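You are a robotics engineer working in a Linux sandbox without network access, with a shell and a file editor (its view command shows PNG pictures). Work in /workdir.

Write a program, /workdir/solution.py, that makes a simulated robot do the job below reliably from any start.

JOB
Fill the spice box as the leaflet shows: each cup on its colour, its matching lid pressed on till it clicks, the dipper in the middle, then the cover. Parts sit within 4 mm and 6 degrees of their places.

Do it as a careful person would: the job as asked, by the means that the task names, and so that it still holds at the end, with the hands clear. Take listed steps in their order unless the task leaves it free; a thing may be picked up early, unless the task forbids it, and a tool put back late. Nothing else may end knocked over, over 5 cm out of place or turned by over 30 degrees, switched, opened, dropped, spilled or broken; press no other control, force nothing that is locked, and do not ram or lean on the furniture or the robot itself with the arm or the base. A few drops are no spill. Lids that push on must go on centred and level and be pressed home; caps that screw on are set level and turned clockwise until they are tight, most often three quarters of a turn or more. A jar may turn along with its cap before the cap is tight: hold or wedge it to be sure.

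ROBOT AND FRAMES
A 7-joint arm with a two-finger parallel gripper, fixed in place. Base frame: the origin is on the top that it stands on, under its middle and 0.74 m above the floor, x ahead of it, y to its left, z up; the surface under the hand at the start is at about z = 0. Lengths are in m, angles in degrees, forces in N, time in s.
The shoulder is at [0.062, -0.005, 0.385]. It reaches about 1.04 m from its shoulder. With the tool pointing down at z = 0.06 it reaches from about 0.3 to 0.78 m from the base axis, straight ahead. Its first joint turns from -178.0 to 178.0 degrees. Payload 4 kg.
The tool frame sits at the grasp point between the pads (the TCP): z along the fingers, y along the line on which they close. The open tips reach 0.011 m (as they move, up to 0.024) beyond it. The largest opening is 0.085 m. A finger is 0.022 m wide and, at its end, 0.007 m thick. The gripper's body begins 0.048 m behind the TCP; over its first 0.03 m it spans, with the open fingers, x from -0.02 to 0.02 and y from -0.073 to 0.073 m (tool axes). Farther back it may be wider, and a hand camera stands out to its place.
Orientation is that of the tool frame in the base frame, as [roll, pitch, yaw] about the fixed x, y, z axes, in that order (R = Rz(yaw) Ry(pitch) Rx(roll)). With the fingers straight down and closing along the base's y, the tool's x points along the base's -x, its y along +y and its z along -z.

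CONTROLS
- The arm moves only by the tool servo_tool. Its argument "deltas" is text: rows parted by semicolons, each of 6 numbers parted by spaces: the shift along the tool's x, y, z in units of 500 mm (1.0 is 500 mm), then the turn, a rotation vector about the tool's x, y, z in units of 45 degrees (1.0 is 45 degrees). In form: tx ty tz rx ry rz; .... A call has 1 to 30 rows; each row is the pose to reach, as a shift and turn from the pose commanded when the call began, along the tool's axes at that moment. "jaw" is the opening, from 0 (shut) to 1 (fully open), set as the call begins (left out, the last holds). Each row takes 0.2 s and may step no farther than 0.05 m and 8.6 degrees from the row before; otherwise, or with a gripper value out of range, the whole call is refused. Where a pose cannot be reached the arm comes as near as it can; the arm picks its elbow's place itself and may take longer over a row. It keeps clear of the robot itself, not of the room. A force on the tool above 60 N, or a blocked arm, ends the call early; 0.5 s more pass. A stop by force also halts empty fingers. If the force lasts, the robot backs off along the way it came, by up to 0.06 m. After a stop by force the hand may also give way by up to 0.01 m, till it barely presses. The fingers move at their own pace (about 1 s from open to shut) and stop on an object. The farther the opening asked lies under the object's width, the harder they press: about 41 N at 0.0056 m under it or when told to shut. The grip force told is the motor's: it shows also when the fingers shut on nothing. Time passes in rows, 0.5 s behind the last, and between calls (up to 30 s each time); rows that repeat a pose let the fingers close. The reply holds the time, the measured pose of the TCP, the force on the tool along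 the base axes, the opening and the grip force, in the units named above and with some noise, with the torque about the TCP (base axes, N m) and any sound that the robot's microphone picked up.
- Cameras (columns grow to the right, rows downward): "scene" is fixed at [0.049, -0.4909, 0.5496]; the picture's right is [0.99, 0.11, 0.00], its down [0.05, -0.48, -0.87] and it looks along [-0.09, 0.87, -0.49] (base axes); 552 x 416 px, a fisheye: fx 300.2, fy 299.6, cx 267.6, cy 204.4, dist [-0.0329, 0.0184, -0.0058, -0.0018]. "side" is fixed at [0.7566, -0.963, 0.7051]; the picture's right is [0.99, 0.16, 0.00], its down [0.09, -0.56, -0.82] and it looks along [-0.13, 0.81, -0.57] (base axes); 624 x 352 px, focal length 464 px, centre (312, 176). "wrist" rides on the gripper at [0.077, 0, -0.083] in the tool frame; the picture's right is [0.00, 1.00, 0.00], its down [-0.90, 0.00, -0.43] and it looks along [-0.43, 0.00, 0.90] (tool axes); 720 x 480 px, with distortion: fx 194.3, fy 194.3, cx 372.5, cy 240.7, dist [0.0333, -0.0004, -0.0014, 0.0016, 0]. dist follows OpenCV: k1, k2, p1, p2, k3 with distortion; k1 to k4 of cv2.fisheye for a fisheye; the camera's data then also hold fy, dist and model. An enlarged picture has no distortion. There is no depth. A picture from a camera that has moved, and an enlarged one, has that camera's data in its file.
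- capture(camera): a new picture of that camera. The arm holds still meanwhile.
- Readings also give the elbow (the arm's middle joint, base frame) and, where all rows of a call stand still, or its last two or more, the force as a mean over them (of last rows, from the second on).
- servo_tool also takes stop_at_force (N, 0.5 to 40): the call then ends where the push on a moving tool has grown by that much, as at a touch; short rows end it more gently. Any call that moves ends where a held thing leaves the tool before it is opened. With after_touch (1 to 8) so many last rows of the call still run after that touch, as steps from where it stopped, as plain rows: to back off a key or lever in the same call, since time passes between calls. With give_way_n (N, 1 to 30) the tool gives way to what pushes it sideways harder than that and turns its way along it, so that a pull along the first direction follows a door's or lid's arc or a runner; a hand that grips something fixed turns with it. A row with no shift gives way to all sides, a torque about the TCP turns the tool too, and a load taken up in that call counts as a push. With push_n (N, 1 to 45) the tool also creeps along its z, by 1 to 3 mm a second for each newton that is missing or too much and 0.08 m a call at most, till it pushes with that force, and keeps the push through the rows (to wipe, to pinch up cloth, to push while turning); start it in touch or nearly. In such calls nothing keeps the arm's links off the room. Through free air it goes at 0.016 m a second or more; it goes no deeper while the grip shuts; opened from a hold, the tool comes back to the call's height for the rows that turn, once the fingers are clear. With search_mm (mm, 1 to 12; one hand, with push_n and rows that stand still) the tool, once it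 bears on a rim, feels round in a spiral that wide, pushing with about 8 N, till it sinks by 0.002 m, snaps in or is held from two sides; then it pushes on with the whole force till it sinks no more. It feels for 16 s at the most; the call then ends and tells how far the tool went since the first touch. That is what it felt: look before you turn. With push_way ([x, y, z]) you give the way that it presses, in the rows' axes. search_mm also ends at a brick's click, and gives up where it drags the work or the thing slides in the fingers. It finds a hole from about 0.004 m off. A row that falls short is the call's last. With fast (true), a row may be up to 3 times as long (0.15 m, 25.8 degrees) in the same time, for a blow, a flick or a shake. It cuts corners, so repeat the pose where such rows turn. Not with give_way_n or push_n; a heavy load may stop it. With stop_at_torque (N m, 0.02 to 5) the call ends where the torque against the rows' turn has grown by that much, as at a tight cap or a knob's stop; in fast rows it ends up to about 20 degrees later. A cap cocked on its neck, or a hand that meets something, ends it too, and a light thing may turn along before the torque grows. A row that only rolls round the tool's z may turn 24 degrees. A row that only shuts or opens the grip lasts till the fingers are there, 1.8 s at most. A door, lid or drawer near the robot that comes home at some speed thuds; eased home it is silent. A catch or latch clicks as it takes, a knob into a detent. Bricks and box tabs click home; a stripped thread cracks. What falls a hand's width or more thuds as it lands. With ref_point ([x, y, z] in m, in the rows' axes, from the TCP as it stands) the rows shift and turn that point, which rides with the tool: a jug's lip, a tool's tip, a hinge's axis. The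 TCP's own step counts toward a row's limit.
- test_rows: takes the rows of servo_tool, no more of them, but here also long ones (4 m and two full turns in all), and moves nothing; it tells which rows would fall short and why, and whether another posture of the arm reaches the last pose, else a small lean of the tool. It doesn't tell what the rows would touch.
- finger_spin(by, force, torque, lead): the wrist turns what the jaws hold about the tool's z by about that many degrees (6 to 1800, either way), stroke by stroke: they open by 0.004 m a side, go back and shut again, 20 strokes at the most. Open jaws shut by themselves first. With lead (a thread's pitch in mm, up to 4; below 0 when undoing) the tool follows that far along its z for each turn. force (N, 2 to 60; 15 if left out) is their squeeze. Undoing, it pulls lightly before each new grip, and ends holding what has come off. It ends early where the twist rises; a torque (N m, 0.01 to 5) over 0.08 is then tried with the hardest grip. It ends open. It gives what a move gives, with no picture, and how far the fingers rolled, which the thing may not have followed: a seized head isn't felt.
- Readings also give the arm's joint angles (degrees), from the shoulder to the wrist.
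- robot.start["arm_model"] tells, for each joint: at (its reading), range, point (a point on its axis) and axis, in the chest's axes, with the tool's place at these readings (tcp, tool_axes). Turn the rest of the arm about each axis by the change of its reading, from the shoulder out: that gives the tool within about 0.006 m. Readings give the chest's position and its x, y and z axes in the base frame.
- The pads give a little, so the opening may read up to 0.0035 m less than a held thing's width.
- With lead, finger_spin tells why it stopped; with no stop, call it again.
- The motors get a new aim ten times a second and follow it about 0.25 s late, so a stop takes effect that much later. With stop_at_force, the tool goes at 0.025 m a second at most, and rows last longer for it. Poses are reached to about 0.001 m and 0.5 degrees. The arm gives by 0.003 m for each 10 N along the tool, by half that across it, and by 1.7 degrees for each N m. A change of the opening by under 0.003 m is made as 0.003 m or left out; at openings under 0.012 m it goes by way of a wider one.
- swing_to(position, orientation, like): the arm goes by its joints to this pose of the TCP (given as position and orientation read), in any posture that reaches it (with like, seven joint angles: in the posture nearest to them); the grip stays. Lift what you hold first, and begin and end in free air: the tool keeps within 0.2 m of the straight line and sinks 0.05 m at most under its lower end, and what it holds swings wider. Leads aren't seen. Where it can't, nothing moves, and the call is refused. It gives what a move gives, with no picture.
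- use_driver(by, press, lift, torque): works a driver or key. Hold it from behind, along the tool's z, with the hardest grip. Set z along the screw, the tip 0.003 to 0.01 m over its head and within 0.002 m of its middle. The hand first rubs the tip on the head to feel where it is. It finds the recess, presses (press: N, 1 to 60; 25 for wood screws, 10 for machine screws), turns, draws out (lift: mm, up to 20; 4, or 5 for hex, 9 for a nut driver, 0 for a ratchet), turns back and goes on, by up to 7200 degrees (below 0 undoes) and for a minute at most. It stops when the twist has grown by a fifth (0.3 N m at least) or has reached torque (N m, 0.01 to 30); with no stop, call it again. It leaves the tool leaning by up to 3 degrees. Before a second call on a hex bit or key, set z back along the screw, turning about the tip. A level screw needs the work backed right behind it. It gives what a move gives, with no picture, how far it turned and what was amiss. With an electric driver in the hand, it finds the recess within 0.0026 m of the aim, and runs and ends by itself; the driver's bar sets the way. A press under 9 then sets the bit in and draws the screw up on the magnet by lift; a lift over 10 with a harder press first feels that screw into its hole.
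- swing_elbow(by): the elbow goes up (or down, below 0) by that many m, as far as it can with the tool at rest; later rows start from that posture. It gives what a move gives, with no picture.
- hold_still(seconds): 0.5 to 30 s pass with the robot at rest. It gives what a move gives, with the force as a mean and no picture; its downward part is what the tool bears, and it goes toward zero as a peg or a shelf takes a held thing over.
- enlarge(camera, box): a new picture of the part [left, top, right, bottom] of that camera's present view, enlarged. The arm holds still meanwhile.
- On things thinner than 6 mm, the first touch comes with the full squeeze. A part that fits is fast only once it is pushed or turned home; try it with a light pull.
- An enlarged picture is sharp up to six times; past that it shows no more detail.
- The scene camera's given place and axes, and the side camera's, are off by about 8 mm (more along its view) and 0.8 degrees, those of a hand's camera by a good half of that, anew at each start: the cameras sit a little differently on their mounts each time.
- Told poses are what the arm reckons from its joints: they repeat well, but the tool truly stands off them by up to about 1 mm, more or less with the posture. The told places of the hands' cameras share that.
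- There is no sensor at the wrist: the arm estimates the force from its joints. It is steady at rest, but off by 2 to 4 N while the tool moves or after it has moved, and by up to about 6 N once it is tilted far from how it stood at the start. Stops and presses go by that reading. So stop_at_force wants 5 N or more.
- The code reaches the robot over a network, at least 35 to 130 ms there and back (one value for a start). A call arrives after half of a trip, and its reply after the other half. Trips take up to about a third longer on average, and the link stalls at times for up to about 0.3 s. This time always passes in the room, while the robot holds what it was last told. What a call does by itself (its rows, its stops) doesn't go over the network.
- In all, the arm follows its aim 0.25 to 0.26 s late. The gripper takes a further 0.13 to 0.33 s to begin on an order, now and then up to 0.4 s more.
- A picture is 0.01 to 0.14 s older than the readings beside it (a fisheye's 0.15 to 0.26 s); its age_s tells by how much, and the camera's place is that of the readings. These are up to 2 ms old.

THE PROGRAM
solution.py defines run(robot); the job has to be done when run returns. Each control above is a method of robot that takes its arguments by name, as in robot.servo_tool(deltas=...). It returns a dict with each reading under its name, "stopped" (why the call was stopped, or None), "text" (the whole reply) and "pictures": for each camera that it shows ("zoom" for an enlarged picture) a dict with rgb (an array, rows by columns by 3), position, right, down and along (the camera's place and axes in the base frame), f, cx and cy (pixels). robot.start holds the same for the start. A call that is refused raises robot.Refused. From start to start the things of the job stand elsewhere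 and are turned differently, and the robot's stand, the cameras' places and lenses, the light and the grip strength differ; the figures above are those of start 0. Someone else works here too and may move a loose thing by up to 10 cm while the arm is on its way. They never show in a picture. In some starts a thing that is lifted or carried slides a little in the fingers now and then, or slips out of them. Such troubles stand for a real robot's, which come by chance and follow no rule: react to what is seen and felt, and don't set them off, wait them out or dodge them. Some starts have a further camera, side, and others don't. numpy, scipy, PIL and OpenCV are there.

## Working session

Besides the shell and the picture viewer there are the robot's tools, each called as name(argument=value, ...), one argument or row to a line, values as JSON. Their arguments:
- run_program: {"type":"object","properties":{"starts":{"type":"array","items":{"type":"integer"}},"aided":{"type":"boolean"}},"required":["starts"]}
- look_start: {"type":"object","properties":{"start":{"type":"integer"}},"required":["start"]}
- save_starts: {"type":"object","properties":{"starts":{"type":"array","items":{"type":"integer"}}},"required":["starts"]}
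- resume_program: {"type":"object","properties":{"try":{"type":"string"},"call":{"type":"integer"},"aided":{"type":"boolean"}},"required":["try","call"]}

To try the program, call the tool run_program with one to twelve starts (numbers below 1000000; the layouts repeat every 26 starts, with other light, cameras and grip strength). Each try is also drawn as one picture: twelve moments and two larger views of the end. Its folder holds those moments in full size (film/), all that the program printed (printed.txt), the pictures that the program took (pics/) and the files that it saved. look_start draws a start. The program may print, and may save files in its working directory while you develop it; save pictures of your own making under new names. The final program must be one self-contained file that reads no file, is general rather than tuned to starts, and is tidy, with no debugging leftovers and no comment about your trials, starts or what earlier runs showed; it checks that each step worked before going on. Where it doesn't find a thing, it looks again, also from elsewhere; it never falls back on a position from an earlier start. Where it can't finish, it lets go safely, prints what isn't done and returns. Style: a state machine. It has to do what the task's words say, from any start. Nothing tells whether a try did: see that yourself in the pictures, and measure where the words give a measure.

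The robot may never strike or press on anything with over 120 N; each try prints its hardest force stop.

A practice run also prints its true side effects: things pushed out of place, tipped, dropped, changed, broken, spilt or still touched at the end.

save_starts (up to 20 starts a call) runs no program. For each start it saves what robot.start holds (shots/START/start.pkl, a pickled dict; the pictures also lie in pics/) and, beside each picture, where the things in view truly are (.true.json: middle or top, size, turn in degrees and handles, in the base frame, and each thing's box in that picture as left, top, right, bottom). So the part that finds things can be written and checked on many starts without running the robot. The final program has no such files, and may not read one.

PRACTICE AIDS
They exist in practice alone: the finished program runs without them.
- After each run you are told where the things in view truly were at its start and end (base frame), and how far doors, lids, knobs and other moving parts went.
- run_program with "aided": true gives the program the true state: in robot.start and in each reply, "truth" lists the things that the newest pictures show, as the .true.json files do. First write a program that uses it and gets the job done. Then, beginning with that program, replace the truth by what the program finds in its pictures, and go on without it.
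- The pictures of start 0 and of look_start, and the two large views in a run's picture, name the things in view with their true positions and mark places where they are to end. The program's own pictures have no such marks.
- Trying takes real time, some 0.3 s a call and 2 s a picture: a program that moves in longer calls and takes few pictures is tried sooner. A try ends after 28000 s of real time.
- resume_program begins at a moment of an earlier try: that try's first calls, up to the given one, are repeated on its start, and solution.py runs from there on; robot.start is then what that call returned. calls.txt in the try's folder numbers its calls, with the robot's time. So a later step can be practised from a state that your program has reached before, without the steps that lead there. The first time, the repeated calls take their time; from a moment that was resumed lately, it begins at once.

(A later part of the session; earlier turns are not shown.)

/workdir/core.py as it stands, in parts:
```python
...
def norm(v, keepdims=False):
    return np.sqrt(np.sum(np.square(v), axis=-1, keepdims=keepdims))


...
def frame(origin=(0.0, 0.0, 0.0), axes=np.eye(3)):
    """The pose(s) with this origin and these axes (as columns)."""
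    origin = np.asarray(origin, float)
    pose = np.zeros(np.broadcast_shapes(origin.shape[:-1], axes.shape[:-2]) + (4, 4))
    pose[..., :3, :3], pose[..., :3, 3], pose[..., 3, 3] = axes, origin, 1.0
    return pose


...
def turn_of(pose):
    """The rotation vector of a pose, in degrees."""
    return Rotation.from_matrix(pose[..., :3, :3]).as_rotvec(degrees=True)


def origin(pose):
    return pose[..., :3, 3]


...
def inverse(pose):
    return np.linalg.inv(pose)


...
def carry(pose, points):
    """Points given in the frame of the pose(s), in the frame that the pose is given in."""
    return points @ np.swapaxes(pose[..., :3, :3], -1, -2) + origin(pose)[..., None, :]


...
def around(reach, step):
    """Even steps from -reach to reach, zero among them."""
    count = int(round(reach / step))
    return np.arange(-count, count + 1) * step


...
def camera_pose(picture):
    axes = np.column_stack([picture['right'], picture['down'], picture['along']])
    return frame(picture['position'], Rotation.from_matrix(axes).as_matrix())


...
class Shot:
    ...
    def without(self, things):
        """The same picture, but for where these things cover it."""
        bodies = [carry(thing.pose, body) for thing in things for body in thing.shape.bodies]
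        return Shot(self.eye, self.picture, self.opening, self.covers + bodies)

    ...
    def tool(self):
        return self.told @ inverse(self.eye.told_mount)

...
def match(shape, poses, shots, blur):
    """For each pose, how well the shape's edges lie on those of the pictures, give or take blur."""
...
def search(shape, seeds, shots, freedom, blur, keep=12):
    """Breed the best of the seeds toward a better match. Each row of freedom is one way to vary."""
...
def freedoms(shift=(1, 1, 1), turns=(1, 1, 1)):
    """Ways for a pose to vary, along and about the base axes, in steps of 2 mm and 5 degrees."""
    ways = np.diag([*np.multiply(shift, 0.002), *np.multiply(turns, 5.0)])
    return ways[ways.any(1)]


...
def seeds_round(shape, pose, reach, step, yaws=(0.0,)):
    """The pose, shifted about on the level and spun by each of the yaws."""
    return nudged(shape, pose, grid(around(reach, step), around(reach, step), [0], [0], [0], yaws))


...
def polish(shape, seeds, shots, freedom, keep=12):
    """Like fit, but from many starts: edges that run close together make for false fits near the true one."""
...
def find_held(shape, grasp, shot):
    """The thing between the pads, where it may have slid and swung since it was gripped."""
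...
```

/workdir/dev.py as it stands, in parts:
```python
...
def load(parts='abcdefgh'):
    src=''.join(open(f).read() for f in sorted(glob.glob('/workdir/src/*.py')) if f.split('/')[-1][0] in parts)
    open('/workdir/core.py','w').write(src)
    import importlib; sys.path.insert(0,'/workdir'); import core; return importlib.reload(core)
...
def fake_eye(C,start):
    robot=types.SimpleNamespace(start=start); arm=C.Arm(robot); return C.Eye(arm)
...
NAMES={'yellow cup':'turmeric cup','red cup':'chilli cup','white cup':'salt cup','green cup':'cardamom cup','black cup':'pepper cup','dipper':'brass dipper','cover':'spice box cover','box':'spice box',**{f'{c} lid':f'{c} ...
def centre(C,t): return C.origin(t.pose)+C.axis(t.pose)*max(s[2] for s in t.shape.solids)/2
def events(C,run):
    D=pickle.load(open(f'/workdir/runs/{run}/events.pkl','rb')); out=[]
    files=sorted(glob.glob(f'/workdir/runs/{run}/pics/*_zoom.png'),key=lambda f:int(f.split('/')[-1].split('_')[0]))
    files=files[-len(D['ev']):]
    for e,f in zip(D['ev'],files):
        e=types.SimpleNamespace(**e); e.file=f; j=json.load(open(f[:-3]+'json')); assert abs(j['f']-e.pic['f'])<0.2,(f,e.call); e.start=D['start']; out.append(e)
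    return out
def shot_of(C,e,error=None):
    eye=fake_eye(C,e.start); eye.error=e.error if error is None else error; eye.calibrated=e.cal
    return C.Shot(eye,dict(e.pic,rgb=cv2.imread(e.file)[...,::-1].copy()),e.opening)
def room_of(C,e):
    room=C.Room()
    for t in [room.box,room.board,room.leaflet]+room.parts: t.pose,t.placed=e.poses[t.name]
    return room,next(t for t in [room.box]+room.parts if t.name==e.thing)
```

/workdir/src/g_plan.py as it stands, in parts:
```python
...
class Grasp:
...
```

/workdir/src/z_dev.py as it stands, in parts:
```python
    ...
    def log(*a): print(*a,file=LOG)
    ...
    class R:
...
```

```bash
cd /workdir && grep -v 'J#' runs/012_start9/log.txt | awk '/APPROACH \[white lid/{f=1} f' | head -50 | cut -c1-220; echo ======; grep -v 'J#' runs/012_start23/log.txt | awk '/APPROACH \[white cup/{f=1} f' | head -28 | cut -c1-220;  grep -v 'J#' runs/012_start23/log.txt | awk '/APPROACH \[white lid/{f=1} f' | head -30 | cut -c1-220
```

```text
#135 990s t=272 APPROACH [white lid]
      plan_grasp w16 lean 6 pick twist -21 lean [-15.8  -3.3   0. ]
      examine 1 [ 402.8 -152.5    8.8] t18.5 y117 share 0.79
      white lid [ 402.8 -152.5    8.8] t18.5 ERR [-0.2  0.7  0.2] t19 y97.0 
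#137 1012s t=278 APPROACH [white lid]
      plan_grasp w16 lean 6 pick twist -36 lean [-13.   -7.2   0. ]
      examine 2 [ 402.6 -152.9   10.7] t18.3 y115 share 0.46
   !! Trouble('it is not where it was')
#139 1034s t=283 RECOVER [white lid]
#139 1034s t=283 SEEK [white lid]
      white lid [475.8 -92.8   0.6] t1.2 ERR [-0.3  0.5  0.6] t0 y90.0 
#141 1047s t=286 CHOOSE_PART [white lid]
#141 1047s t=286 APPROACH [white lid]
      plan_grasp w16 lean 0 pick twist -12 lean [-0.9 -0.8  0. ]
      examine 1 [475.6 -93.6   0. ] t0.0 y0 share 0.77
      white lid [475.6 -93.6   0. ] t0.0 ERR [-0.4 -0.6 -0. ] t0 y90.0 
#143 1070s t=294 APPROACH [white lid]
      plan_grasp w16 lean 0 pick twist -11 lean [0. 0. 0.]
      white lid [475.6 -93.6   0. ] t0.0 ERR [-0.4 -0.6 -0. ] t0 y90.0 
#143 1072s t=294 GRIP [white lid]
      #144 [475.3 -93.8  71.3] F [0.6, 0.2, -0.1] op 34.0 0.0 
      #145 [475.5 -94.   36.7] F [0.1, -0.6, -0.2] op 34.0 0.1 8.0
      #146 [475.5 -94.   37.3] F [0.5, 0.5, 2.2] op 15.9 20.0 
#146 1097s t=302 CARRY_OVER [white lid]
      plan_landing [ 259.4 -392.3   59. ] stopover False twist -13
#148 1125s t=308 ALIGN [white lid]
      fit [ 259.  -390.6   24. ] t0.0 y-16 share 0.70
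      find_held [ 251.9 -361.7  102.8] t0.6 y-46 share 0.68 slid [-0.9  1.1  0.1] turn [-0.5 -0.4  0. ]
      plan_landing [ 259.  -390.6   59. ] stopover False twist -13
#151 1140s t=310 SET_DOWN [white lid]
      #152 [ 259.3 -391.3   97.5] F [0.0, -0.2, 0.3] op 15.9 19.7 8.0 stopped in row 10: the force on the tool changed by as much as was ask
      short 1.5 lateral [-1.1 -0.1]
#152 1156s t=313 PRESS [white lid]
      #153 [ 259.  -392.1   94.6] F [-0.4, -0.7, 0.6] op 15.5 19.5 18.0 stopped in row 15: the force on the tool changed by as much as was ask
      #154 [ 258.8 -392.7   92.8] F [-5.5, 3.4, 28.6] op 15.5 19.8 30.0 heard: snap
   !! Trouble('it gives way under the press')
#154 1208s t=319 RECOVER [white lid]
      find_held [ 259.7 -390.    94.4] t1.6 y-47 share 0.66 slid [-0.7 -0.5 -3.2] turn [-1.5  0.5 -0. ]
#156 1219s t=321 CARRY_OVER [white lid]
      plan_landing [ 259.  -390.6   59. ] stopover False twist -12
#158 1231s t=324 ALIGN [white lid]
      fit [ 259.6 -398.6   24. ] t0.0 y-16 share 0.57
      find_held [ 255.  -362.   103.3] t0.7 y-46 share 0.69 slid [ 0.1  0.1 -0. ] turn [ 0.4 -0.1  0. ]
      plan_landing [ 259.6 -398.6   59. ] stopover False twist -12
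#161 1252s t=326 SET_DOWN [white lid]
      #162 [ 261.2 -399.1  105.2] F [0.8, 0.1, 0.4] op 15.5 19.3 8.0 stopped in row 5: the force on the tool changed by as much as was aske
      #163 [ 260.  -396.8  104.4] F [1.0, 0.8, 7.4] op 15.5 18.9  the tool went since the first touch: [-0.0016, 0.0024, -0.0006]
   !! Trouble('it bears 12 mm too high')
#163 1399s t=345 RECOVER [white lid]
      find_held [ 260.  -395.1   99.9] t1.2 y-46 share 0.67 slid [-0.4  0.  -0.1] turn [-0.   1.2 -0. ]
======
#58 452s t=128 APPROACH [white cup]
      plan_grasp w50 lean 0 pick twist 2 lean [0. 0. 0.]
      examine 1 [385.6 527.1  12. ] t0.0 y0 share 0.75
      white cup [385.6 527.1  12. ] t0.0 ERR [-1.4 -0.9  0. ] t0 y97.0 
#60 469s t=133 APPROACH [white cup]
      plan_grasp w50 lean 0 pick twist 2 lean [0. 0. 0.]
      white cup [385.6 527.1  12. ] t0.0 ERR [-1.4 -0.9  0. ] t0 y97.0 
#60 470s t=133 GRIP [white cup]
      #61 [386.2 526.7  84.3] F [-1.1, -2.0, -0.3] op 67.9 0.1 
      #62 [385.7 526.9  50.1] F [-1.4, 0.4, -2.1] op 67.9 0.1 8.0
      #63 [385.7 526.9  50.3] F [-1.2, 0.4, -2.0] op 49.7 27.0 
#63 496s t=140 CARRY_OVER [white cup]
      plan_landing [302.8 320.4  24. ] stopover False twist 22
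#65 515s t=145 ALIGN [white cup]
      fit [282.7 260.7  12. ] t0.0 y-91 share 0.73
      find_held [302.6 321.1  84.1] t0.3 y14 share 0.73 slid [ 2.6 -0.6  0.6] turn [-0.1  0.6 -0. ]
      plan_landing [302.8 319.3  24. ] stopover False twist 36
#68 531s t=148 SET_DOWN [white cup]
      #69 [303.7 317.   62.4] F [0.8, 0.5, -0.5] op 49.7 26.7 8.0 stopped in row 12: the force on the tool changed by as much as was ask
      short -0.3 lateral [0.4 0.5]
#69 552s t=151 RELEASE [white cup]
      #70 [303.9 316.1  62.3] F [1.2, -0.6, -1.2] op 61.6 0.0 
      #71 [303.9 317.3 132.7] F [-0.2, -2.2, -2.2] op 61.6 0.1 
#71 562s t=154 CHECK [white cup]
      examine 1 [302.9 317.9  24. ] t0.0 y0 share 0.80
      white cup [302.9 317.9  24. ] t0.0 ERR [-1.1 -1.1  0. ] t0 y126.0 goal [302.8 319.3  24. ] y29.1
#72 565s t=154 CHOOSE_PART [white cup]
#72 565s t=154 APPROACH [green cup]
#130 1056s t=270 APPROACH [white lid]
      plan_grasp w16 lean 0 pick twist 2 lean [0. 0. 0.]
      examine 1 [192.1 431.6  12. ] t0.0 y0 share 0.79
      white lid [192.1 431.6  12. ] t0.0 ERR [-1.9 -1.4 -0. ] t0 y90.0 
#132 1076s t=275 APPROACH [white lid]
      plan_grasp w16 lean 0 pick twist 2 lean [0. 0. 0.]
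      white lid [192.1 431.6  12. ] t0.0 ERR [-1.9 -1.4 -0. ] t0 y90.0 
#132 1078s t=275 GRIP [white lid]
      #133 [192.6 431.8  83.2] F [0.3, -1.7, -0.8] op 33.9 0.2 
      #134 [192.7 432.1  48.8] F [-1.0, -0.9, -2.5] op 33.9 0.1 8.0
      #135 [192.7 432.2  48.8] F [-0.8, -0.8, -2.4] op 16.1 21.7 
#135 1106s t=283 CARRY_OVER [white lid]
      plan_landing [302.4 317.5  59. ] stopover False twist 7
#137 1121s t=287 ALIGN [white lid]
      fit [301.8 317.6  24. ] t0.0 y29 share 0.73
      find_held [286.2 291.5 103.9] t0.2 y-15 share 0.74 slid [ 2.1 -0.6 -0.5] turn [ 0.2  0.1 -0. ]
      plan_landing [301.8 317.6  59. ] stopover False twist 7
#140 1136s t=290 SET_DOWN [white lid]
      #141 [301.5 316.9  96.6] F [-1.5, -1.1, 1.1] op 16.1 22.2 8.0 stopped in row 11: the force on the tool changed by as much as was ask
      short 1.3 lateral [0.4 1.6]
#141 1153s t=293 PRESS [white lid]
      #142 [301.6 316.6  94.4] F [-1.8, 1.3, 1.6] op 15.7 22.2 18.0 stopped in row 15: the force on the tool changed by as much as was ask
      #143 [301.8 317.4  92.5] F [-3.6, -2.3, 29.7] op 15.7 21.8 30.0 heard: snap
   !! Trouble('it gives way under the press')
#143 1205s t=299 RECOVER [white lid]
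      find_held [300.5 315.7  92.9] t0.6 y-16 share 0.71 slid [ 0.1 -0.1 -2.3] turn [-0.2  0.8  0. ]
#145 1216s t=301 CARRY_OVER [white lid]
      plan_landing [301.8 317.6  59. ] stopover False twist 7
#147 1227s t=303 ALIGN [white lid]
      fit [305.  322.6  24. ] t0.0 y29 share 0.54
```

```bash
cd /workdir && L(){ grep -v 'J#' runs/012_start$1/log.txt | awk "/$2/{f=1} f" | head -$3 | cut -c1-200; echo =====; }; L 10 'APPROACH .white cup' 22; L 15 'SURVEY' 50;  L 2 'APPROACH .red cup' 40; L 5 'APPROACH .white cup' 40
```

```text
#78 548s t=166 APPROACH [white cup]
      plan_grasp w50 lean 6 pick twist -4 lean [11.7  0.9  0. ]
      examine 1 [147.9 370.6  15.8] t8.7 y121 share 0.62
      white cup [147.9 370.6  15.8] t8.7 ERR [-250.7 -117.2    3.6] t0 y145.0 
#80 568s t=174 APPROACH [white cup]
      plan_grasp w50 lean 6 pick twist 21 lean [2.3 2.4 0. ]
      examine 2 [150.  375.5  12. ] t0.0 y0 share 0.40
   !! Trouble('it is not where it was')
#82 583s t=178 RECOVER [white cup]
#82 583s t=178 SEEK [white cup]
      white cup [154.9 373.   -2.7] t4.1 ERR [-243.  -119.   -14.7] t0 y145.0 
#86 621s t=189 CHOOSE_PART [white cup]
#86 621s t=189 APPROACH [white cup]
      plan_grasp w50 lean 6 pick twist 56 lean [0.4 2.  0. ]
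      examine 1 [161.  359.7  -0.3] t39.3 y175 share 0.61
      white cup [161.  359.7  -0.3] t39.3 ERR [-246.2 -120.8  -17.1] t0 y145.0 
#89 649s t=199 APPROACH [white cup]
      plan_grasp w50 lean 24 pick twist 26 lean [-9.5 14.2  0. ]
      examine 2 [143.8 382.4   0. ] t0.0 y0 share 0.39
   !! Trouble('it is not where it was')
#91 656s t=202 RECOVER [white cup]
#91 656s t=202 SEEK [white cup]
=====
#0 0s t=0 SURVEY [box]
      find_box None
      find_box [281.6 200.3  12. ] t0.0 y51 share 0.69
      calibrate [282.7 200.1  12. ] [ 0.  -0.1  3.3] [0.05, -0.01, -0.01]
      find_cover [277.6 -53.7  12. ] t0.0 y0 share 0.72
      find_board [284.2 245.6   0. ] t0.0 y-92 share 0.90
      find_leaflet [567.1 238.7   0. ] t0.0 y-92 share 1.14
      calibrate [282.8 200.2  12. ] [-0.6  1.7  3.7] [0.3, 0.08, -0.04]
#22 146s t=49 LIST_PARTS [box]
      yellow cup [293.8 353.   12. ] t0.0 ERR [-0.2  1.   0. ] t0 y-175.0
      red cup [481.7 621.7   0. ] t0.0 ERR [-0.3  0.7  0. ] t0 y64.0
      white cup [390.6 447.2  12. ] t0.0 ERR [0.6 0.2 0. ] t0 y52.0
      green cup [343.3 654.2  12. ] t0.0 ERR [0.3 0.2 0. ] t0 y180.0
      black cup [362.9 349.8  12. ] t0.0 ERR [-0.1  0.8  0. ] t0 y-81.0
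      yellow lid [291.4 544.9  12. ] t0.0 ERR [-0.6  1.9 -0. ] t0 y88.0
      red lid [198.3 459.7  12. ] t0.0 ERR [ 0.3  0.7 -0. ] t0 y88.0
      white lid [195.3 373.6  12. ] t0.0 ERR [-0.7  1.6 -0. ] t0 y88.0
      green lid [290.4 456.6  12. ] t0.0 ERR [ 0.4  0.6 -0. ] t0 y88.0
      black lid [119.  541.2   0. ] t0.0 ERR [-1.   1.2  0. ] t0 y-37.0
      dipper [252.5 705.1  19.8] t113.0 y19.5 ERR [0.2 1.7 0. ] t113 y21.0
      cover [277.6 -53.7  12. ] t0.0 ERR [ 1.6  1.3 -0.5] t0 y88.0
#30 205s t=65 CHOOSE_PART [box]
#30 205s t=65 APPROACH [yellow cup]
      plan_grasp w50 lean 6 pick twist -11 lean [-0.  6.  0.]
      examine 1 [293.9 352.6  12. ] t0.0 y0 share 0.76
      yellow cup [293.9 352.6  12. ] t0.0 ERR [-0.1  0.6  0. ] t0 y-175.0 
#32 242s t=80 APPROACH [yellow cup]
      plan_grasp w50 lean 6 pick twist -11 lean [-0.  6.  0.]
      yellow cup [293.9 352.6  12. ] t0.0 ERR [-0.1  0.6  0. ] t0 y-175.0 
#32 243s t=80 GRIP [yellow cup]
      #33 [297.7 356.   85.2] F [0.0, -1.1, 0.1] op 68.4 0.1 
      #34 [295.4 353.7  51. ] F [0.4, -2.5, 2.1] op 68.4 0.1 8.0
      #35 [294.7 354.3  51.1] F [1.0, -2.1, 0.9] op 49.6 25.4 
#35 265s t=88 CARRY_OVER [yellow cup]
      plan_landing [300.1 140.6  24. ] stopover False twist -2
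#37 281s t=92 ALIGN [yellow cup]
      fit [283.2 200.5  12. ] t0.0 y-92 share 0.78
      find_held [299.3 141.2  72.3] t0.3 y-17 share 0.74 slid [-2.4  0.8  0. ] turn [-0.2  0.6  0. ]
      plan_landing [300.4 141.   24. ] stopover False twist -2
#40 296s t=95 SET_DOWN [yellow cup]
      #41 [302.9 142.4  72.4] F [0.9, -1.8, -1.0] op 49.6 25.4 8.0 stopped in row 5: the force on the tool changed by as much as was aske
      #42 [305.1 145.5  60.9] F [-6.6, -1.4, 9.4] op 49.2 20.8  the tool went since the first touch: [0.0018, 0.0021, -0.0024]
      short -2.0 lateral [2.1 2.1]
#42 448s t=114 RELEASE [yellow cup]
      #43 [305.1 145.6  60.9] F [-1.0, -1.8, 0.4] op 61.6 0.0 
      #44 [314.8 149.3 128. ] F [-0.8, -0.8, 0.4] op 61.6 0.0 
#44 463s t=118 CHECK [yellow cup]
      examine 1 [301.4 144.9  24. ] t0.0 y0 share 0.72
   !! Trouble('it does not sit as it should')
#45 464s t=118 RECOVER [yellow cup]
=====
#45 363s t=108 APPROACH [red cup]
      plan_grasp w50 lean 6 pick twist 39 lean [-0. -6.  0.]
      examine 1 [759.9  93.7   0. ] t0.0 y0 share 0.18
   !! Trouble('it is not where it was')
#48 387s t=116 RECOVER [red cup]
#48 387s t=116 SEEK [red cup]
      red cup [832.1  25.2   0. ] t0.0 ERR [-0.9  0.2  0. ] t0 y-105.0 
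#50 399s t=119 CHOOSE_PART [red cup]
#50 399s t=119 APPROACH [red cup]
      plan_grasp w50 lean 36 pick twist 104 lean [-0. 36.  0.]
      examine 1 [832.5  24.    0. ] t0.0 y0 share 0.73
      red cup [832.5  24.    0. ] t0.0 ERR [-0.5 -1.   0. ] t0 y-105.0 
#52 421s t=126 APPROACH [red cup]
      plan_grasp w50 lean 36 pick twist 104 lean [-0. 36.  0.]
      red cup [832.5  24.    0. ] t0.0 ERR [-0.5 -1.   0. ] t0 y-105.0 
#52 421s t=126 GRIP [red cup]
      #53 [818.5  47.9  69.1] F [-0.9, 0.4, 0.8] op 67.8 0.2 
      #54 [828.8  30.2  40.5] F [-1.1, 0.6, -0.1] op 67.8 0.1 8.0
      #55 [828.9  30.4  40.7] F [-0.7, 0.5, 0.3] op 49.9 25.9 
#55 436s t=132 CARRY_OVER [red cup]
      plan_landing [456.4 -56.8  24. ] stopover False twist 26
   !! Trouble('there is no clear way')
#56 443s t=134 RECOVER [red cup]
      find_held [832.   24.2  84.9] t0.5 y-0 share 0.76 slid [ 1.5  0.3 -0.7] turn [ 0.3  0.3 -0.2]
#58 450s t=135 CARRY_OVER [red cup]
      plan_landing [456.4 -56.8  24. ] stopover False twist 26
   !! Trouble('there is no clear way')
#59 455s t=136 RECOVER [red cup]
      find_held [831.9  24.2  84.8] t0.5 y-0 share 0.76 slid [-0.  -0.   0.1] turn [-0. -0.  0.]
#61 461s t=137 CARRY_OVER [red cup]
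      plan_landing [456.4 -56.8  24. ] stopover False twist 26
   !! Trouble('there is no clear way')
#62 466s t=139 RECOVER [red cup]
      find_held [831.9  24.2  84.8] t0.5 y-0 share 0.75 slid [0. 0. 0.] turn [ 0. -0. -0.]
#64 472s t=140 CARRY_OVER [red cup]
      plan_landing [456.4 -56.8  24. ] stopover False twist 26
   !! Trouble('there is no clear way')
#65 477s t=141 RECOVER [red cup]
      find_held [831.9  24.2  84.8] t0.5 y-0 share 0.75 slid [ 0. -0. -0.] turn [-0.  0.  0.]
#67 482s t=142 CARRY_OVER [red cup]
=====
#59 462s t=132 APPROACH [white cup]
      plan_grasp w50 lean 0 pick twist 5 lean [0. 0. 0.]
      examine 1 [660.8 101.6  12. ] t0.0 y0 share 0.76
      white cup [660.8 101.6  12. ] t0.0 ERR [ 0.8 -1.4  0. ] t0 y45.0 
#61 477s t=137 APPROACH [white cup]
      plan_grasp w50 lean 0 pick twist 5 lean [0. 0. 0.]
      white cup [660.8 101.6  12. ] t0.0 ERR [ 0.8 -1.4  0. ] t0 y45.0 
#61 479s t=137 GRIP [white cup]
      #62 [660.9 100.9  84.4] F [1.2, -0.6, -1.2] op 68.0 0.0 
      #63 [660.6 101.3  49.8] F [0.2, -0.4, -0.9] op 68.0 0.1 8.0
      #64 [660.6 101.3  49.8] F [0.2, -0.4, -0.9] op 43.2 0.1 
   !! Trouble('the jaws did not shut on it as they should')
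#64 498s t=144 RECOVER [white cup]
#66 506s t=146 SEEK [white cup]
      white cup [711.8 154.3  12. ] t0.0 ERR [ 0.8 -0.7  0. ] t0 y48.0 
#68 516s t=148 CHOOSE_PART [white cup]
#68 516s t=148 APPROACH [white cup]
      plan_grasp w50 lean 0 pick twist 47 lean [0. 0. 0.]
      examine 1 [712.3 153.7  12. ] t0.0 y0 share 0.73
      white cup [712.3 153.7  12. ] t0.0 ERR [ 1.3 -1.3  0. ] t0 y48.0 
#70 537s t=156 APPROACH [white cup]
      plan_grasp w50 lean 0 pick twist 47 lean [0. 0. 0.]
      white cup [712.3 153.7  12. ] t0.0 ERR [ 1.3 -1.3  0. ] t0 y48.0 
#70 539s t=156 GRIP [white cup]
      #71 [712.6 153.1  85.2] F [-0.2, 0.0, 0.7] op 68.0 0.2 
      #72 [712.2 153.7  50.5] F [0.0, -0.7, 0.5] op 68.0 0.0 8.0
      #73 [712.1 153.8  50.6] F [-0.4, -0.7, 0.4] op 49.3 20.0 
#73 559s t=163 CARRY_OVER [white cup]
      plan_landing [468.6  13.4  24. ] stopover False twist 28
#75 581s t=168 ALIGN [white cup]
      fit [414.4 -14.9  12. ] t0.0 y-135 share 0.70
      find_held [470.6  12.3  89.8] t0.7 y-30 share 0.71 slid [ 0.5 -0.4 -0.1] turn [-0.1  0.6  0. ]
      plan_landing [469.6  13.3  24. ] stopover False twist 28
#78 593s t=170 SET_DOWN [white cup]
      #79 [468.9  13.4  71.7] F [-0.3, -0.4, -1.7] op 49.3 20.2 8.0 stopped in row 7: the force on the tool changed by as much as was aske
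      #80 [469.3  14.9  60. ] F [-5.4, -5.8, 6.6] op 49.3 20.0  the tool went since the first touch: [0.0, 0.0016, -0.0027]
      short -2.0 lateral [-0.3  2. ]
#80 737s t=190 RELEASE [white cup]
      #81 [469.2  14.9  60. ] F [-0.1, -1.3, -3.1] op 61.6 0.1 
      #82 [472.6  17.5 126.7] F [-0.6, 0.1, -1.8] op 61.6 0.0 
=====
```

```bash
cd /workdir && cat > slid.py <<'E'
import sys,re,numpy as np
np.set_printoptions(precision=1,suppress=True,linewidth=200)
for run in sys.argv[1:]:
    L=open(f'runs/{run}/log.txt').read().splitlines(); fresh=False; out={}; cal=''; sh=[]
    for i,l in enumerate(L):
        m=re.match(r'#\d+ .* ([A-Z_]+) \[(.*)\]',l)
        if m: st,th=m.groups(); fresh=fresh or st=='GRIP'
        if 'calibrate' in l: cal=l.split(']',1)[1]
        if 'find_held' in l and fresh:
            fresh=False; v=np.array(re.search(r'slid \[(.*?)\]',l)[1].split(),float); out.setdefault(th.split()[-1],[]).append(v)
        if 'since the first touch' in l: sh.append(th)
    print(run,cal,*[f'{k} {np.median(v,0)}±{np.std(v,0)}' for k,v in out.items() if k in('cup','lid')],sh)
E
python3 slid.py $(cd runs; ls -d 01[012]_*); grep -A13 LIST_PARTS runs/012_start10/log.txt | head -0; grep -v 'J#' runs/012_start10/log.txt | sed -n 9,23p
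```

```text
010_start4  [ 3.4 -3.3  5.7] [-0.03, -0.3, -0.03] cup [ 1.3 -0.5 -0.2]±[2.  0.2 4.6] lid [ 2.  -0.7 -1.4]±[0.3 0.2 0.4] []
010_start9  [ 2.   2.7 -4.8] [-0.0, -0.02, -0.26] cup [-1.2  1.1  4.6]±[3.3 0.1 4.6] []
011_start0  [ 0.5 -0.2 -2.5] [-0.21, -0.02, -0.06] []
011_start13  [ 1.3 -1.7  8.4] [-0.11, 0.02, 0.1] cup [ 2.   0.1 -0.1]±[0.3 0.  0.3] []
011_start41  [ 3.6  0.8 -5.8] [0.18, -0.33, -0.04] cup [-2.4  0.   0.5]±[0.6 0.  0.4] []
011_start53  [ 2.9 -2.1  3.6] [0.19, -0.33, 0.05] cup [ 0.5 -0.6 -0.6]±[0.6 0.  0.8] lid [ 1.3 -0.4 -1.5]±[0.6 0.3 0.7] []
011_start6  [ -1.    1.8 -13.7] [0.05, -0.26, -0.0] cup [-0.5  1.2 -0.2]±[0.4 0.  0.3] lid [-0.2  1.1 -1.6]±[0.3 0.3 0.8] []
011_start9  [ 2.1  2.2 -4.4] [-0.06, -0.04, -0.2] cup [-0.9  1.2  0.6]±[0.4 0.  0. ] []
012_start0  [ 0.8 -1.2 -2.5] [-0.33, -0.07, -0.04] cup [-2.1 -0.2 -0.3]±[0.8 0.  0.5] lid [-2.2 -0.1 -0.7]±[0. 0. 0.] ['green cup']
012_start10  [ 2.6 -2.2  2.1] [-0.19, 0.3, -0.11] cup [ 0.9  0.6 -0.8]±[0.5 0.  0.2] []
012_start15  [-0.6  1.7  3.7] [0.3, 0.08, -0.04] cup [-2.4  0.8  0. ]±[0. 0. 0.] ['yellow cup']
012_start18  [-0.9 -2.7 -2.4] [0.26, -0.24, 0.17] cup [-1.9  0.2 -0.7]±[0.3 0.  0.7] lid [-1.7  0.1 -2. ]±[0. 0. 0.] ['yellow lid', 'yellow lid', 'yellow lid', 'yellow lid', 'yellow lid']
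012_start2  [0.6 1.3 8.2] [-0.3, -0.23, -0.21] cup [ 1.6  0.2 -0.6]±[0.2 0.  0.1] []
012_start21  [-0.8  1.  -2.6] [-0.06, -0.1, -0.28] cup [-2.   0.2 -0.1]±[0.7 0.1 0.6] lid [-1.   0.1 -0.7]±[0.5 0.2 0.6] []
012_start23  [ 4.  -0.1 -6.6] [0.17, -0.57, 0.07] cup [ 2.3 -0.6  0.7]±[0.7 0.  0.5] lid [ 2.7 -0.6 -0.5]±[0.5 0.3 3.6] ['white lid', 'white lid', 'white lid', 'white lid', 'white lid', 'white lid']
012_start25  [ 2.   4.9 -1.2] [-0.26, 0.2, -0.03] cup [-0.8 -1.3  0.6]±[0.8 0.  0.7] lid [-0.2 -1.3 -0.3]±[0.2 0.2 0.7] []
012_start3  [ 0.8 -4.3  0.1] [-0.23, -0.09, -0.05] cup [-0.8 -0.6  0.1]±[3.1 0.1 2.7] lid [ 0.5 -0.2 -0.8]±[0.5 0.3 0.7] []
012_start5  [ 0.3 -2.  -6.2] [0.21, 0.2, 0.07] cup [-0.7 -0.4 -0.7]±[0.6 0.  0.4] ['white cup']
012_start6  [ -0.9   1.8 -13.7] [0.06, -0.28, 0.03] cup [-0.7  1.2 -0.4]±[0.3 0.  0.2] lid [ 0.1  1.1 -1.1]±[0.7 0.4 0.7] []
012_start9  [ 2.1  2.4 -4.6] [-0.03, -0.02, -0.27] cup [-1.5  1.2  0.2]±[0.5 0.  0.4] lid [-0.9  1.3 -0.2]±[0.3 0.1 0.4] ['white lid', 'white lid', 'white lid', 'white lid']
#22 135s t=46 LIST_PARTS [box]
      yellow cup [298.1 352.1  12. ] t0.0 ERR [-1.9  1.1  0. ] t0 y-38.0
      red cup [460.1 622.7   0.6] t1.5 ERR [-2.3  0.8  0.6] t0 y39.0
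      white cup [148.  375.2  17.8] t13.5 ERR [-246.1 -115.6    5.2] t0 y145.0
      green cup [345.7 643.5  12. ] t0.0 ERR [-1.3  0.5  0. ] t0 y-77.0
      black cup [378.  360.8  12. ] t0.0 ERR [-2.   0.8  0. ] t0 y89.0
      yellow lid [290.6 560.4  12. ] t0.0 ERR [-2.4  0.4 -0. ] t0 y-71.0
      red lid [196.1 450.2  12. ] t0.0 ERR [-0.9  1.2 -0. ] t0 y89.0
      white lid NONE
      green lid [317.8 450.1  12. ] t0.0 ERR [-1.2  2.1 -0. ] t0 y80.0
      black lid [139.1 567.7   8.7] t18.2 ERR [-2.   1.1  0. ] t18 y125.0
      dipper [227.9 693.6  13.8] t84.4 y-7.7 ERR [-0.9  2.4  1.8] t87 y89.0
      cover [ 284.8 -149.    12. ] t0.0 ERR [ 1.8  2.  -0.5] t0 y-47.0
#47 312s t=106 CHOOSE_PART [box]
#47 312s t=106 APPROACH [yellow cup]
```

```bash
cd /workdir && cat > t20.py <<'E'
from dev import *
C=load('abcdefgh'); np.set_printoptions(precision=1,suppress=True,legacy='1.25',linewidth=200)
F3=C.freedoms((1,1,1),(0,0,0)); F4=C.freedoms((1,1,1),(0,0,1)); F6=C.freedoms()
for run in sys.argv[1:]:
  ev=events(C,run); R={}
  for i,e in enumerate(ev):
    room,t=room_of(C,e)
    if not e.cal or t.shape is not C.CUP: continue
    tr=e.truth.get(NAMES[t.name]); s=shot_of(C,e); M=s.tool[:3,:3].T
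    if tr is None or tr['call']!=e.call: continue
    if e.state=='approach' and tr['tilt']<1 and C.norm(centre(C,t)-tr['centre'])<0.005:
        p0=C.frame(np.array(tr['centre'])-[0,0,0.021]); p,q=C.polish(C.CUP,C.seeds_round(C.CUP,p0,0.003,0.001),[s],C.SLIDES); p3,q=C.polish(C.CUP,p[None],[s],F3)
        R.setdefault('pre level',[]).append(M@C.origin(p-p0)); R.setdefault('pre free',[]).append(M@C.origin(p3-p0))
    if e.state=='align' and ev[i-1].state=='align':
        g=C.Grasp(e.grasp[0],e.grasp[1],0); p,q=C.find_held(C.CUP,g,s); t.pose=p; R.setdefault('held',[]).append(M@(centre(C,t)-tr['centre']))
    if e.state=='align' and ev[i-1].state!='align':
        b=e.truth['spice box']; s=s.without([t]+[x for x in room.parts if x.placed]); p,q=C.polish(C.BOX,C.seeds_round(C.BOX,room.box.pose,0.004,0.001,C.around(2,1)),[s],C.SLIDES_AND_SPINS); p4,q=C.polish(C.BOX,p[None],[s],F4)
        c=np.array([*b['centre'][:2],0.012]); R.setdefault('box level',[]).append(M@(C.origin(p)-c)); R.setdefault('box free',[]).append(M@(C.origin(p4)-c))
  print(run,' | '.join(f'{k} {np.mean(v,0)*1000}±{np.std(v,0).max()*1000:.1f}' for k,v in R.items()),flush=True)
E
(timeout 560 python3 t20.py 012_start0 012_start15 012_start18 012_start21 012_start23 012_start9 > o1.txt 2>&1 &) ; timeout 560 python3 t20.py 012_start25 012_start5 012_start6 011_start41 011_start13 012_start2; sleep 8; cat o1.txt
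```

```text
012_start25 pre level [-0.6  0.5  0. ]±0.9 | pre free [-1.   0.5  1.1]±0.9 | box level [-0.1  0.9  0. ]±0.4 | box free [-0.1  0.9  0. ]±0.4 | held [-0.2  1.1  0.1]±0.4
012_start5 box level [ 0.1  1.3 -0. ]±0.4 | box free [-0.   1.3  0.2]±0.5 | held [ 0.7  1.4 -0.3]±0.6 | pre level [0.  1.7 0. ]±0.4 | pre free [-0.2  1.7  0.4]±0.5
012_start6 pre level [ 0.1 -0.4  0.1]±0.5 | pre free [-0.3 -0.4  0.9]±0.6 | box level [ 0.1 -0.6 -0. ]±0.5 | box free [ 0.2 -0.7 -0.5]±0.4 | held [-0.3 -0.7  0.2]±0.8
011_start41 pre level [-0.2  0.8  0. ]±0.6 | pre free [-0.5  0.8  0.6]±0.8 | box level [-0.4 -0.1 -0. ]±0.6 | box free [-0.4 -0.2  0.1]±0.6 | held [-0.3  0.4  0.1]±0.6
011_start13 pre level [-1.4  0.  -0. ]±0.5 | pre free [-1.7 -0.   0.5]±0.5 | box level [-1.  -0.5 -0. ]±0.5 | box free [-1.  -0.5 -0.1]±0.4 | held [-1.2 -0.  -0.4]±0.4
012_start2 box level [-1.4 -1.2 -0.1]±0.0 | box free [-1.4 -1.2 -0.3]±0.0 | held [-0.5 -0.5 -0.5]±0.0 | pre level [-0.5 -0.9  0.3]±0.0 | pre free [-0.3 -0.9 -0. ]±0.0
012_start0 pre level [0.5 0.4 0. ]±0.6 | pre free [0.1 0.4 0.7]±0.6 | box level [ 0.4 -0.5  0. ]±0.4 | box free [ 0.5 -0.5 -0.1]±0.4 | held [ 0.8 -0.5 -0.1]±0.5
012_start15 pre level [ 0.3 -0.4 -0. ]±0.0 | pre free [ 0.3 -0.4  0.2]±0.0 | box level [ 0.9 -1.3 -0.1]±0.0 | box free [ 0.9 -1.1 -0.5]±0.0 | held [ 0.2 -0.1 -0.4]±0.0
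012_start18 pre level [ 1.3  1.5 -0. ]±0.5 | pre free [1.2 1.5 0.2]±0.5 | box level [ 1.4  1.  -0.1]±1.1 | box free [ 1.3  0.9 -0.1]±1.3 | held [1.2 0.9 0.2]±1.2
012_start21 pre level [0.5 0.7 0. ]±0.5 | pre free [0.2 0.8 0.7]±0.6 | box level [ 0.7  0.3 -0.1]±1.0 | box free [ 0.7  0.4 -0.1]±0.9 | held [ 0.6  0.6 -0.2]±0.7
012_start23 pre level [-1.6 -0.5 -0.1]±0.5 | pre free [-2.2 -0.6  1.2]±0.5 | box level [-1.3 -0.1 -0.1]±1.1 | box free [-1.3 -0.1 -0.2]±1.1 | held [-1.5 -0.1  0.1]±0.8
012_start9 pre level [-0.4  0.6 -0. ]±0.3 | pre free [-1.1  0.5  1.4]±0.5 | box level [-0.7  0.1 -0.1]±0.9 | box free [-0.8  0.1  0. ]±0.9 | held [-0.8  0.4  0.3]±0.4
```

```bash
cd /workdir && cat > t21.py <<'E'
from dev import *
C=load('abcdefgh'); np.set_printoptions(precision=1,suppress=True,legacy='1.25',linewidth=200)
for run in sys.argv[1:]:
  ev=events(C,run); R={}
  for i,e in enumerate(ev):
    room,t=room_of(C,e)
    if not e.cal or t.shape is not C.CUP: continue
    tr=e.truth.get(NAMES[t.name]); 
    if e.state=='approach': pre=np.array(tr['centre']); s=shot_of(C,e); ptool=s.tool; paim=e.aim
    if e.state=='align' and ev[i-1].state!='align':
        pick=t0.pose if False else None
    if e.state=='align' and ev[i-1].state=='align':
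        s=shot_of(C,e); g=e.grasp[0]
        print(run,t.name,'pre truth in stand-off tool',C.carry(C.inverse(ptool),pre[None])[0]*1000-[0,0,70],'held truth in tool',C.carry(C.inverse(s.tool),np.array([tr['centre']]))[0]*1000,'nominal',C.carry(C.inverse(g),np.array([[0,0,0.021]]))[0]*1000,'tool vs aim',C.origin(C.inverse(e.aim)@s.tool)*1000,C.turn_of(C.inverse(e.aim)@s.tool))
E
python3 t21.py 012_start23 012_start0; grep -A6 'GRIP .white cup' runs/012_start23/log.txt | cut -c1-150
```

```text
012_start23 yellow cup pre truth in stand-off tool [ 5.9 -0.3 17.7] held truth in tool [ 5.  -1.  17.9] nominal [ 0.  -0.  17.1] tool vs aim [-2.1  0.7  0. ] [-0.  -0.2 -0.1]
012_start23 red cup pre truth in stand-off tool [ 4.  -0.3 18.1] held truth in tool [ 3.2 -0.4 18.9] nominal [-0.9 -0.  18.1] tool vs aim [-2.3  0.8 -0.5] [-0.3 -0.2 -0.1]
012_start23 white cup pre truth in stand-off tool [ 4.4 -0.  17.1] held truth in tool [ 4.2  0.5 17.8] nominal [ 0.  -0.  17.1] tool vs aim [-2.3  0.1 -0.4] [ 0.1 -0.2  0.1]
012_start23 green cup pre truth in stand-off tool [ 1.   2.5 21.6] held truth in tool [ 0.  -1.8 21.7] nominal [-2.8 -0.  19.6] tool vs aim [-2.2  1.1 -0.6] [-0.1 -0.1 -0. ]
012_start23 black cup pre truth in stand-off tool [ 4.5  1.9 18.1] held truth in tool [ 3.5  0.2 18.5] nominal [ 0.9 -0.  18.1] tool vs aim [-1.8 -0.3 -0.5] [ 0.1 -0.3 -0. ]
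012_start0 yellow cup pre truth in stand-off tool [-2.3  0.9 16.1] held truth in tool [-2.4  0.3 16.7] nominal [-0.  -0.  17.1] tool vs aim [ 1.8 -0.7  0.3] [-0.  -0.2  0.1]
012_start0 red cup pre truth in stand-off tool [-0.1 -1.6 18. ] held truth in tool [-1.2  0.8 17.9] nominal [ 0.  -0.  17.1] tool vs aim [ 1.  -0.3 -0.6] [ 0.1 -0.2  0.1]
012_start0 white cup pre truth in stand-off tool [-2.6  0.9 15.7] held truth in tool [-2.6  1.1 16.3] nominal [ 0.  -0.  17.1] tool vs aim [ 1.7 -1.  -0.2] [-0.  -0.1 -0.2]
012_start0 green cup pre truth in stand-off tool [-2.4 -2.4 17.7] held truth in tool [-4.3 -0.3 18.1] nominal [-0.9 -0.  18.1] tool vs aim [ 2.7 -0.3 -0.8] [ 0.1 -0.1 -0.2]
012_start0 black cup pre truth in stand-off tool [-2.7 -0.1 16.6] held truth in tool [-3.2  0.1 16.9] nominal [ 0.  -0.  17.1] tool vs aim [ 1.7 -0.3  0.2] [ 0.1 -0.1 -0.1]
#60 470s t=133 GRIP [white cup]
      #61 [386.2 526.7  84.3] F [-1.1, -2.0, -0.3] op 67.9 0.1 
        J#61 [57.6, 61.6, -1.0, 65.9, 0.9, 52.5, 1.1] elbow 0.58 twist 2
      #62 [385.7 526.9  50.1] F [-1.4, 0.4, -2.1] op 67.9 0.1 8.0
        J#62 [57.6, 64.8, -1.0, 65.8, 1.0, 49.4, 1.1] elbow 0.56 twist 2
      #63 [385.7 526.9  50.3] F [-1.2, 0.4, -2.0] op 49.7 27.0 
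        J#63 [57.6, 64.8, -1.0, 65.8, 1.0, 49.4, 1.1] elbow 0.56 twist 2
```

```bash
cd /workdir && cat > t22.py <<'E'
from dev import *
C=load('abcdefgh'); np.set_printoptions(precision=2,suppress=True,legacy='1.25',linewidth=200)
for run in sys.argv[1:]:
  ev=events(C,run); eye=fake_eye(C,ev[0].start); st=ev[0].start
  ms=np.array([C.inverse(e.aim)@C.camera_pose(e.pic) for e in ev])
  print(run,'start mount',C.origin(eye.told_mount)*1000,C.turn_of(eye.told_mount),'| later',np.median(C.origin(ms),0)*1000,np.median(C.turn_of(ms),0),st['position'],st['orientation'],st['pictures']['wrist'].get('age_s'))
E
python3 t22.py 012_start23 012_start0 012_start15 012_start6 012_start2; cat runs/012_start23/pics/000_wrist.json; ls runs/012_start23/pics | head -5; head -c 1500 runs/012_start23/calls.txt
```

```text
012_start23 start mount [ 78.2   -0.65 -83.6 ] [-19.87 -19.94  88.42] | later [ 75.9   -0.56 -83.54] [-20.03 -20.07  88.41] [0.3868, 0.3825, 0.3225] [179.9, 0.0, 180.0] 0.03
012_start0 start mount [ 75.7   0.1 -83.6] [-19.98 -19.92  88.37] | later [ 77.61  -0.32 -83.36] [-20.05 -20.02  88.34] [0.5405, -0.0548, 0.333] [-180.0, 0.0, 180.0] 0.051
012_start15 start mount [ 76.3   1.  -83.7] [-19.88 -19.91  88.32] | later [ 77.89   0.04 -83.4 ] [-19.95 -20.08  88.34] [0.393, 0.1471, 0.3491] [-180.0, 0.0, -180.0] 0.025
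012_start6 start mount [ 75.6   1.1 -80.9] [-19.99 -20.07  88.3 ] | later [ 76.    -0.79 -80.85] [-20.01 -19.92  88.3 ] [0.4764, -0.2615, 0.3193] [180.0, 0.0, -180.0] 0.042
012_start2 start mount [ 78.   -0.  -83.4] [-20.04 -19.92  88.32] | later [ 76.56  -0.33 -83.45] [-20.   -20.02  88.34] [0.238, 0.3695, 0.2682] [-180.0, 0.0, 180.0] 0.035
{"position": [0.3086, 0.3817, 0.4061], "right": [0.0007, 1.0, 0.0011], "down": [0.9035, -0.0011, 0.4286], "along": [0.4286, 0.0006, -0.9035], "f": 194.3, "cx": 372.5, "cy": 240.7, "fy": 194.3, "dist": [0.0333, -0.0004, -0.0014, 0.0016, 0], "model": "radial", "age_s": 0.03}000_scene.json
000_scene.png
000_side.json
000_side.png
000_wrist.json
1 3.9 s servo_tool
2 3.9 s enlarge
3 7.3 s servo_tool
4 7.4 s enlarge
5 10.9 s servo_tool
6 11.0 s enlarge
7 14.4 s servo_tool
8 14.5 s enlarge
9 19.6 s servo_tool
10 22.8 s servo_tool
11 22.9 s enlarge
12 26.7 s servo_tool
13 26.7 s enlarge
14 30.5 s servo_tool
15 34.1 s servo_tool
16 34.2 s enlarge
17 41.2 s servo_tool
18 41.2 s enlarge
19 44.3 s servo_tool
20 44.3 s enlarge
21 47.8 s servo_tool
22 47.8 s enlarge
23 58.2 s servo_tool
24 58.2 s enlarge
25 60.6 s servo_tool
26 60.7 s enlarge
27 63.5 s servo_tool
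28 63.6 s enlarge
29 65.8 s servo_tool
30 65.9 s enlarge
31 80.1 s servo_tool
32 80.2 s enlarge
33 83.1 s servo_tool
34 85.7 s servo_tool
35 87.8 s servo_tool
36 89.3 s servo_tool
37 92.1 s servo_tool
38 92.2 s enlarge
39 92.5 s enlarge
40 95.0 s servo_tool
41 97.8 s servo_tool
42 99.0 s servo_tool
43 100.5 s servo_tool
44 100.6 s enlarge
45 106.1 s servo_tool
46 106.2 s enlarge
47 108.9 s servo_tool
48 111.4 s servo_tool
49 113.5 s servo_tool
50 115.1 s servo_tool
51 118.9 s servo_tool
52 119.0 s enlarge
53 119.3 s enlarge
54 121.7 s servo_tool
55 124.7 s servo_tool
56 126.0 s servo_tool
57 127.6 s servo_tool
58 127.7 s enlarge
59 132.7 s servo_tool
60 132.8 s enlarge
61 135.9 s servo_tool
62 138.5 s servo_tool
63 140.4 s servo_tool
64 141.9 s servo_tool
65 144.6 s servo_tool
66 144.6 s enlarge
67 144.9 s enlarge
68 147.8 s servo_tool
69 150.8 s servo_tool
70 151.9 s servo_tool
71 153.5 s servo_tool
72 153.6 s enlarge
73 158.6 s servo_tool
74 158.7 s enlarge
75 161.0
```

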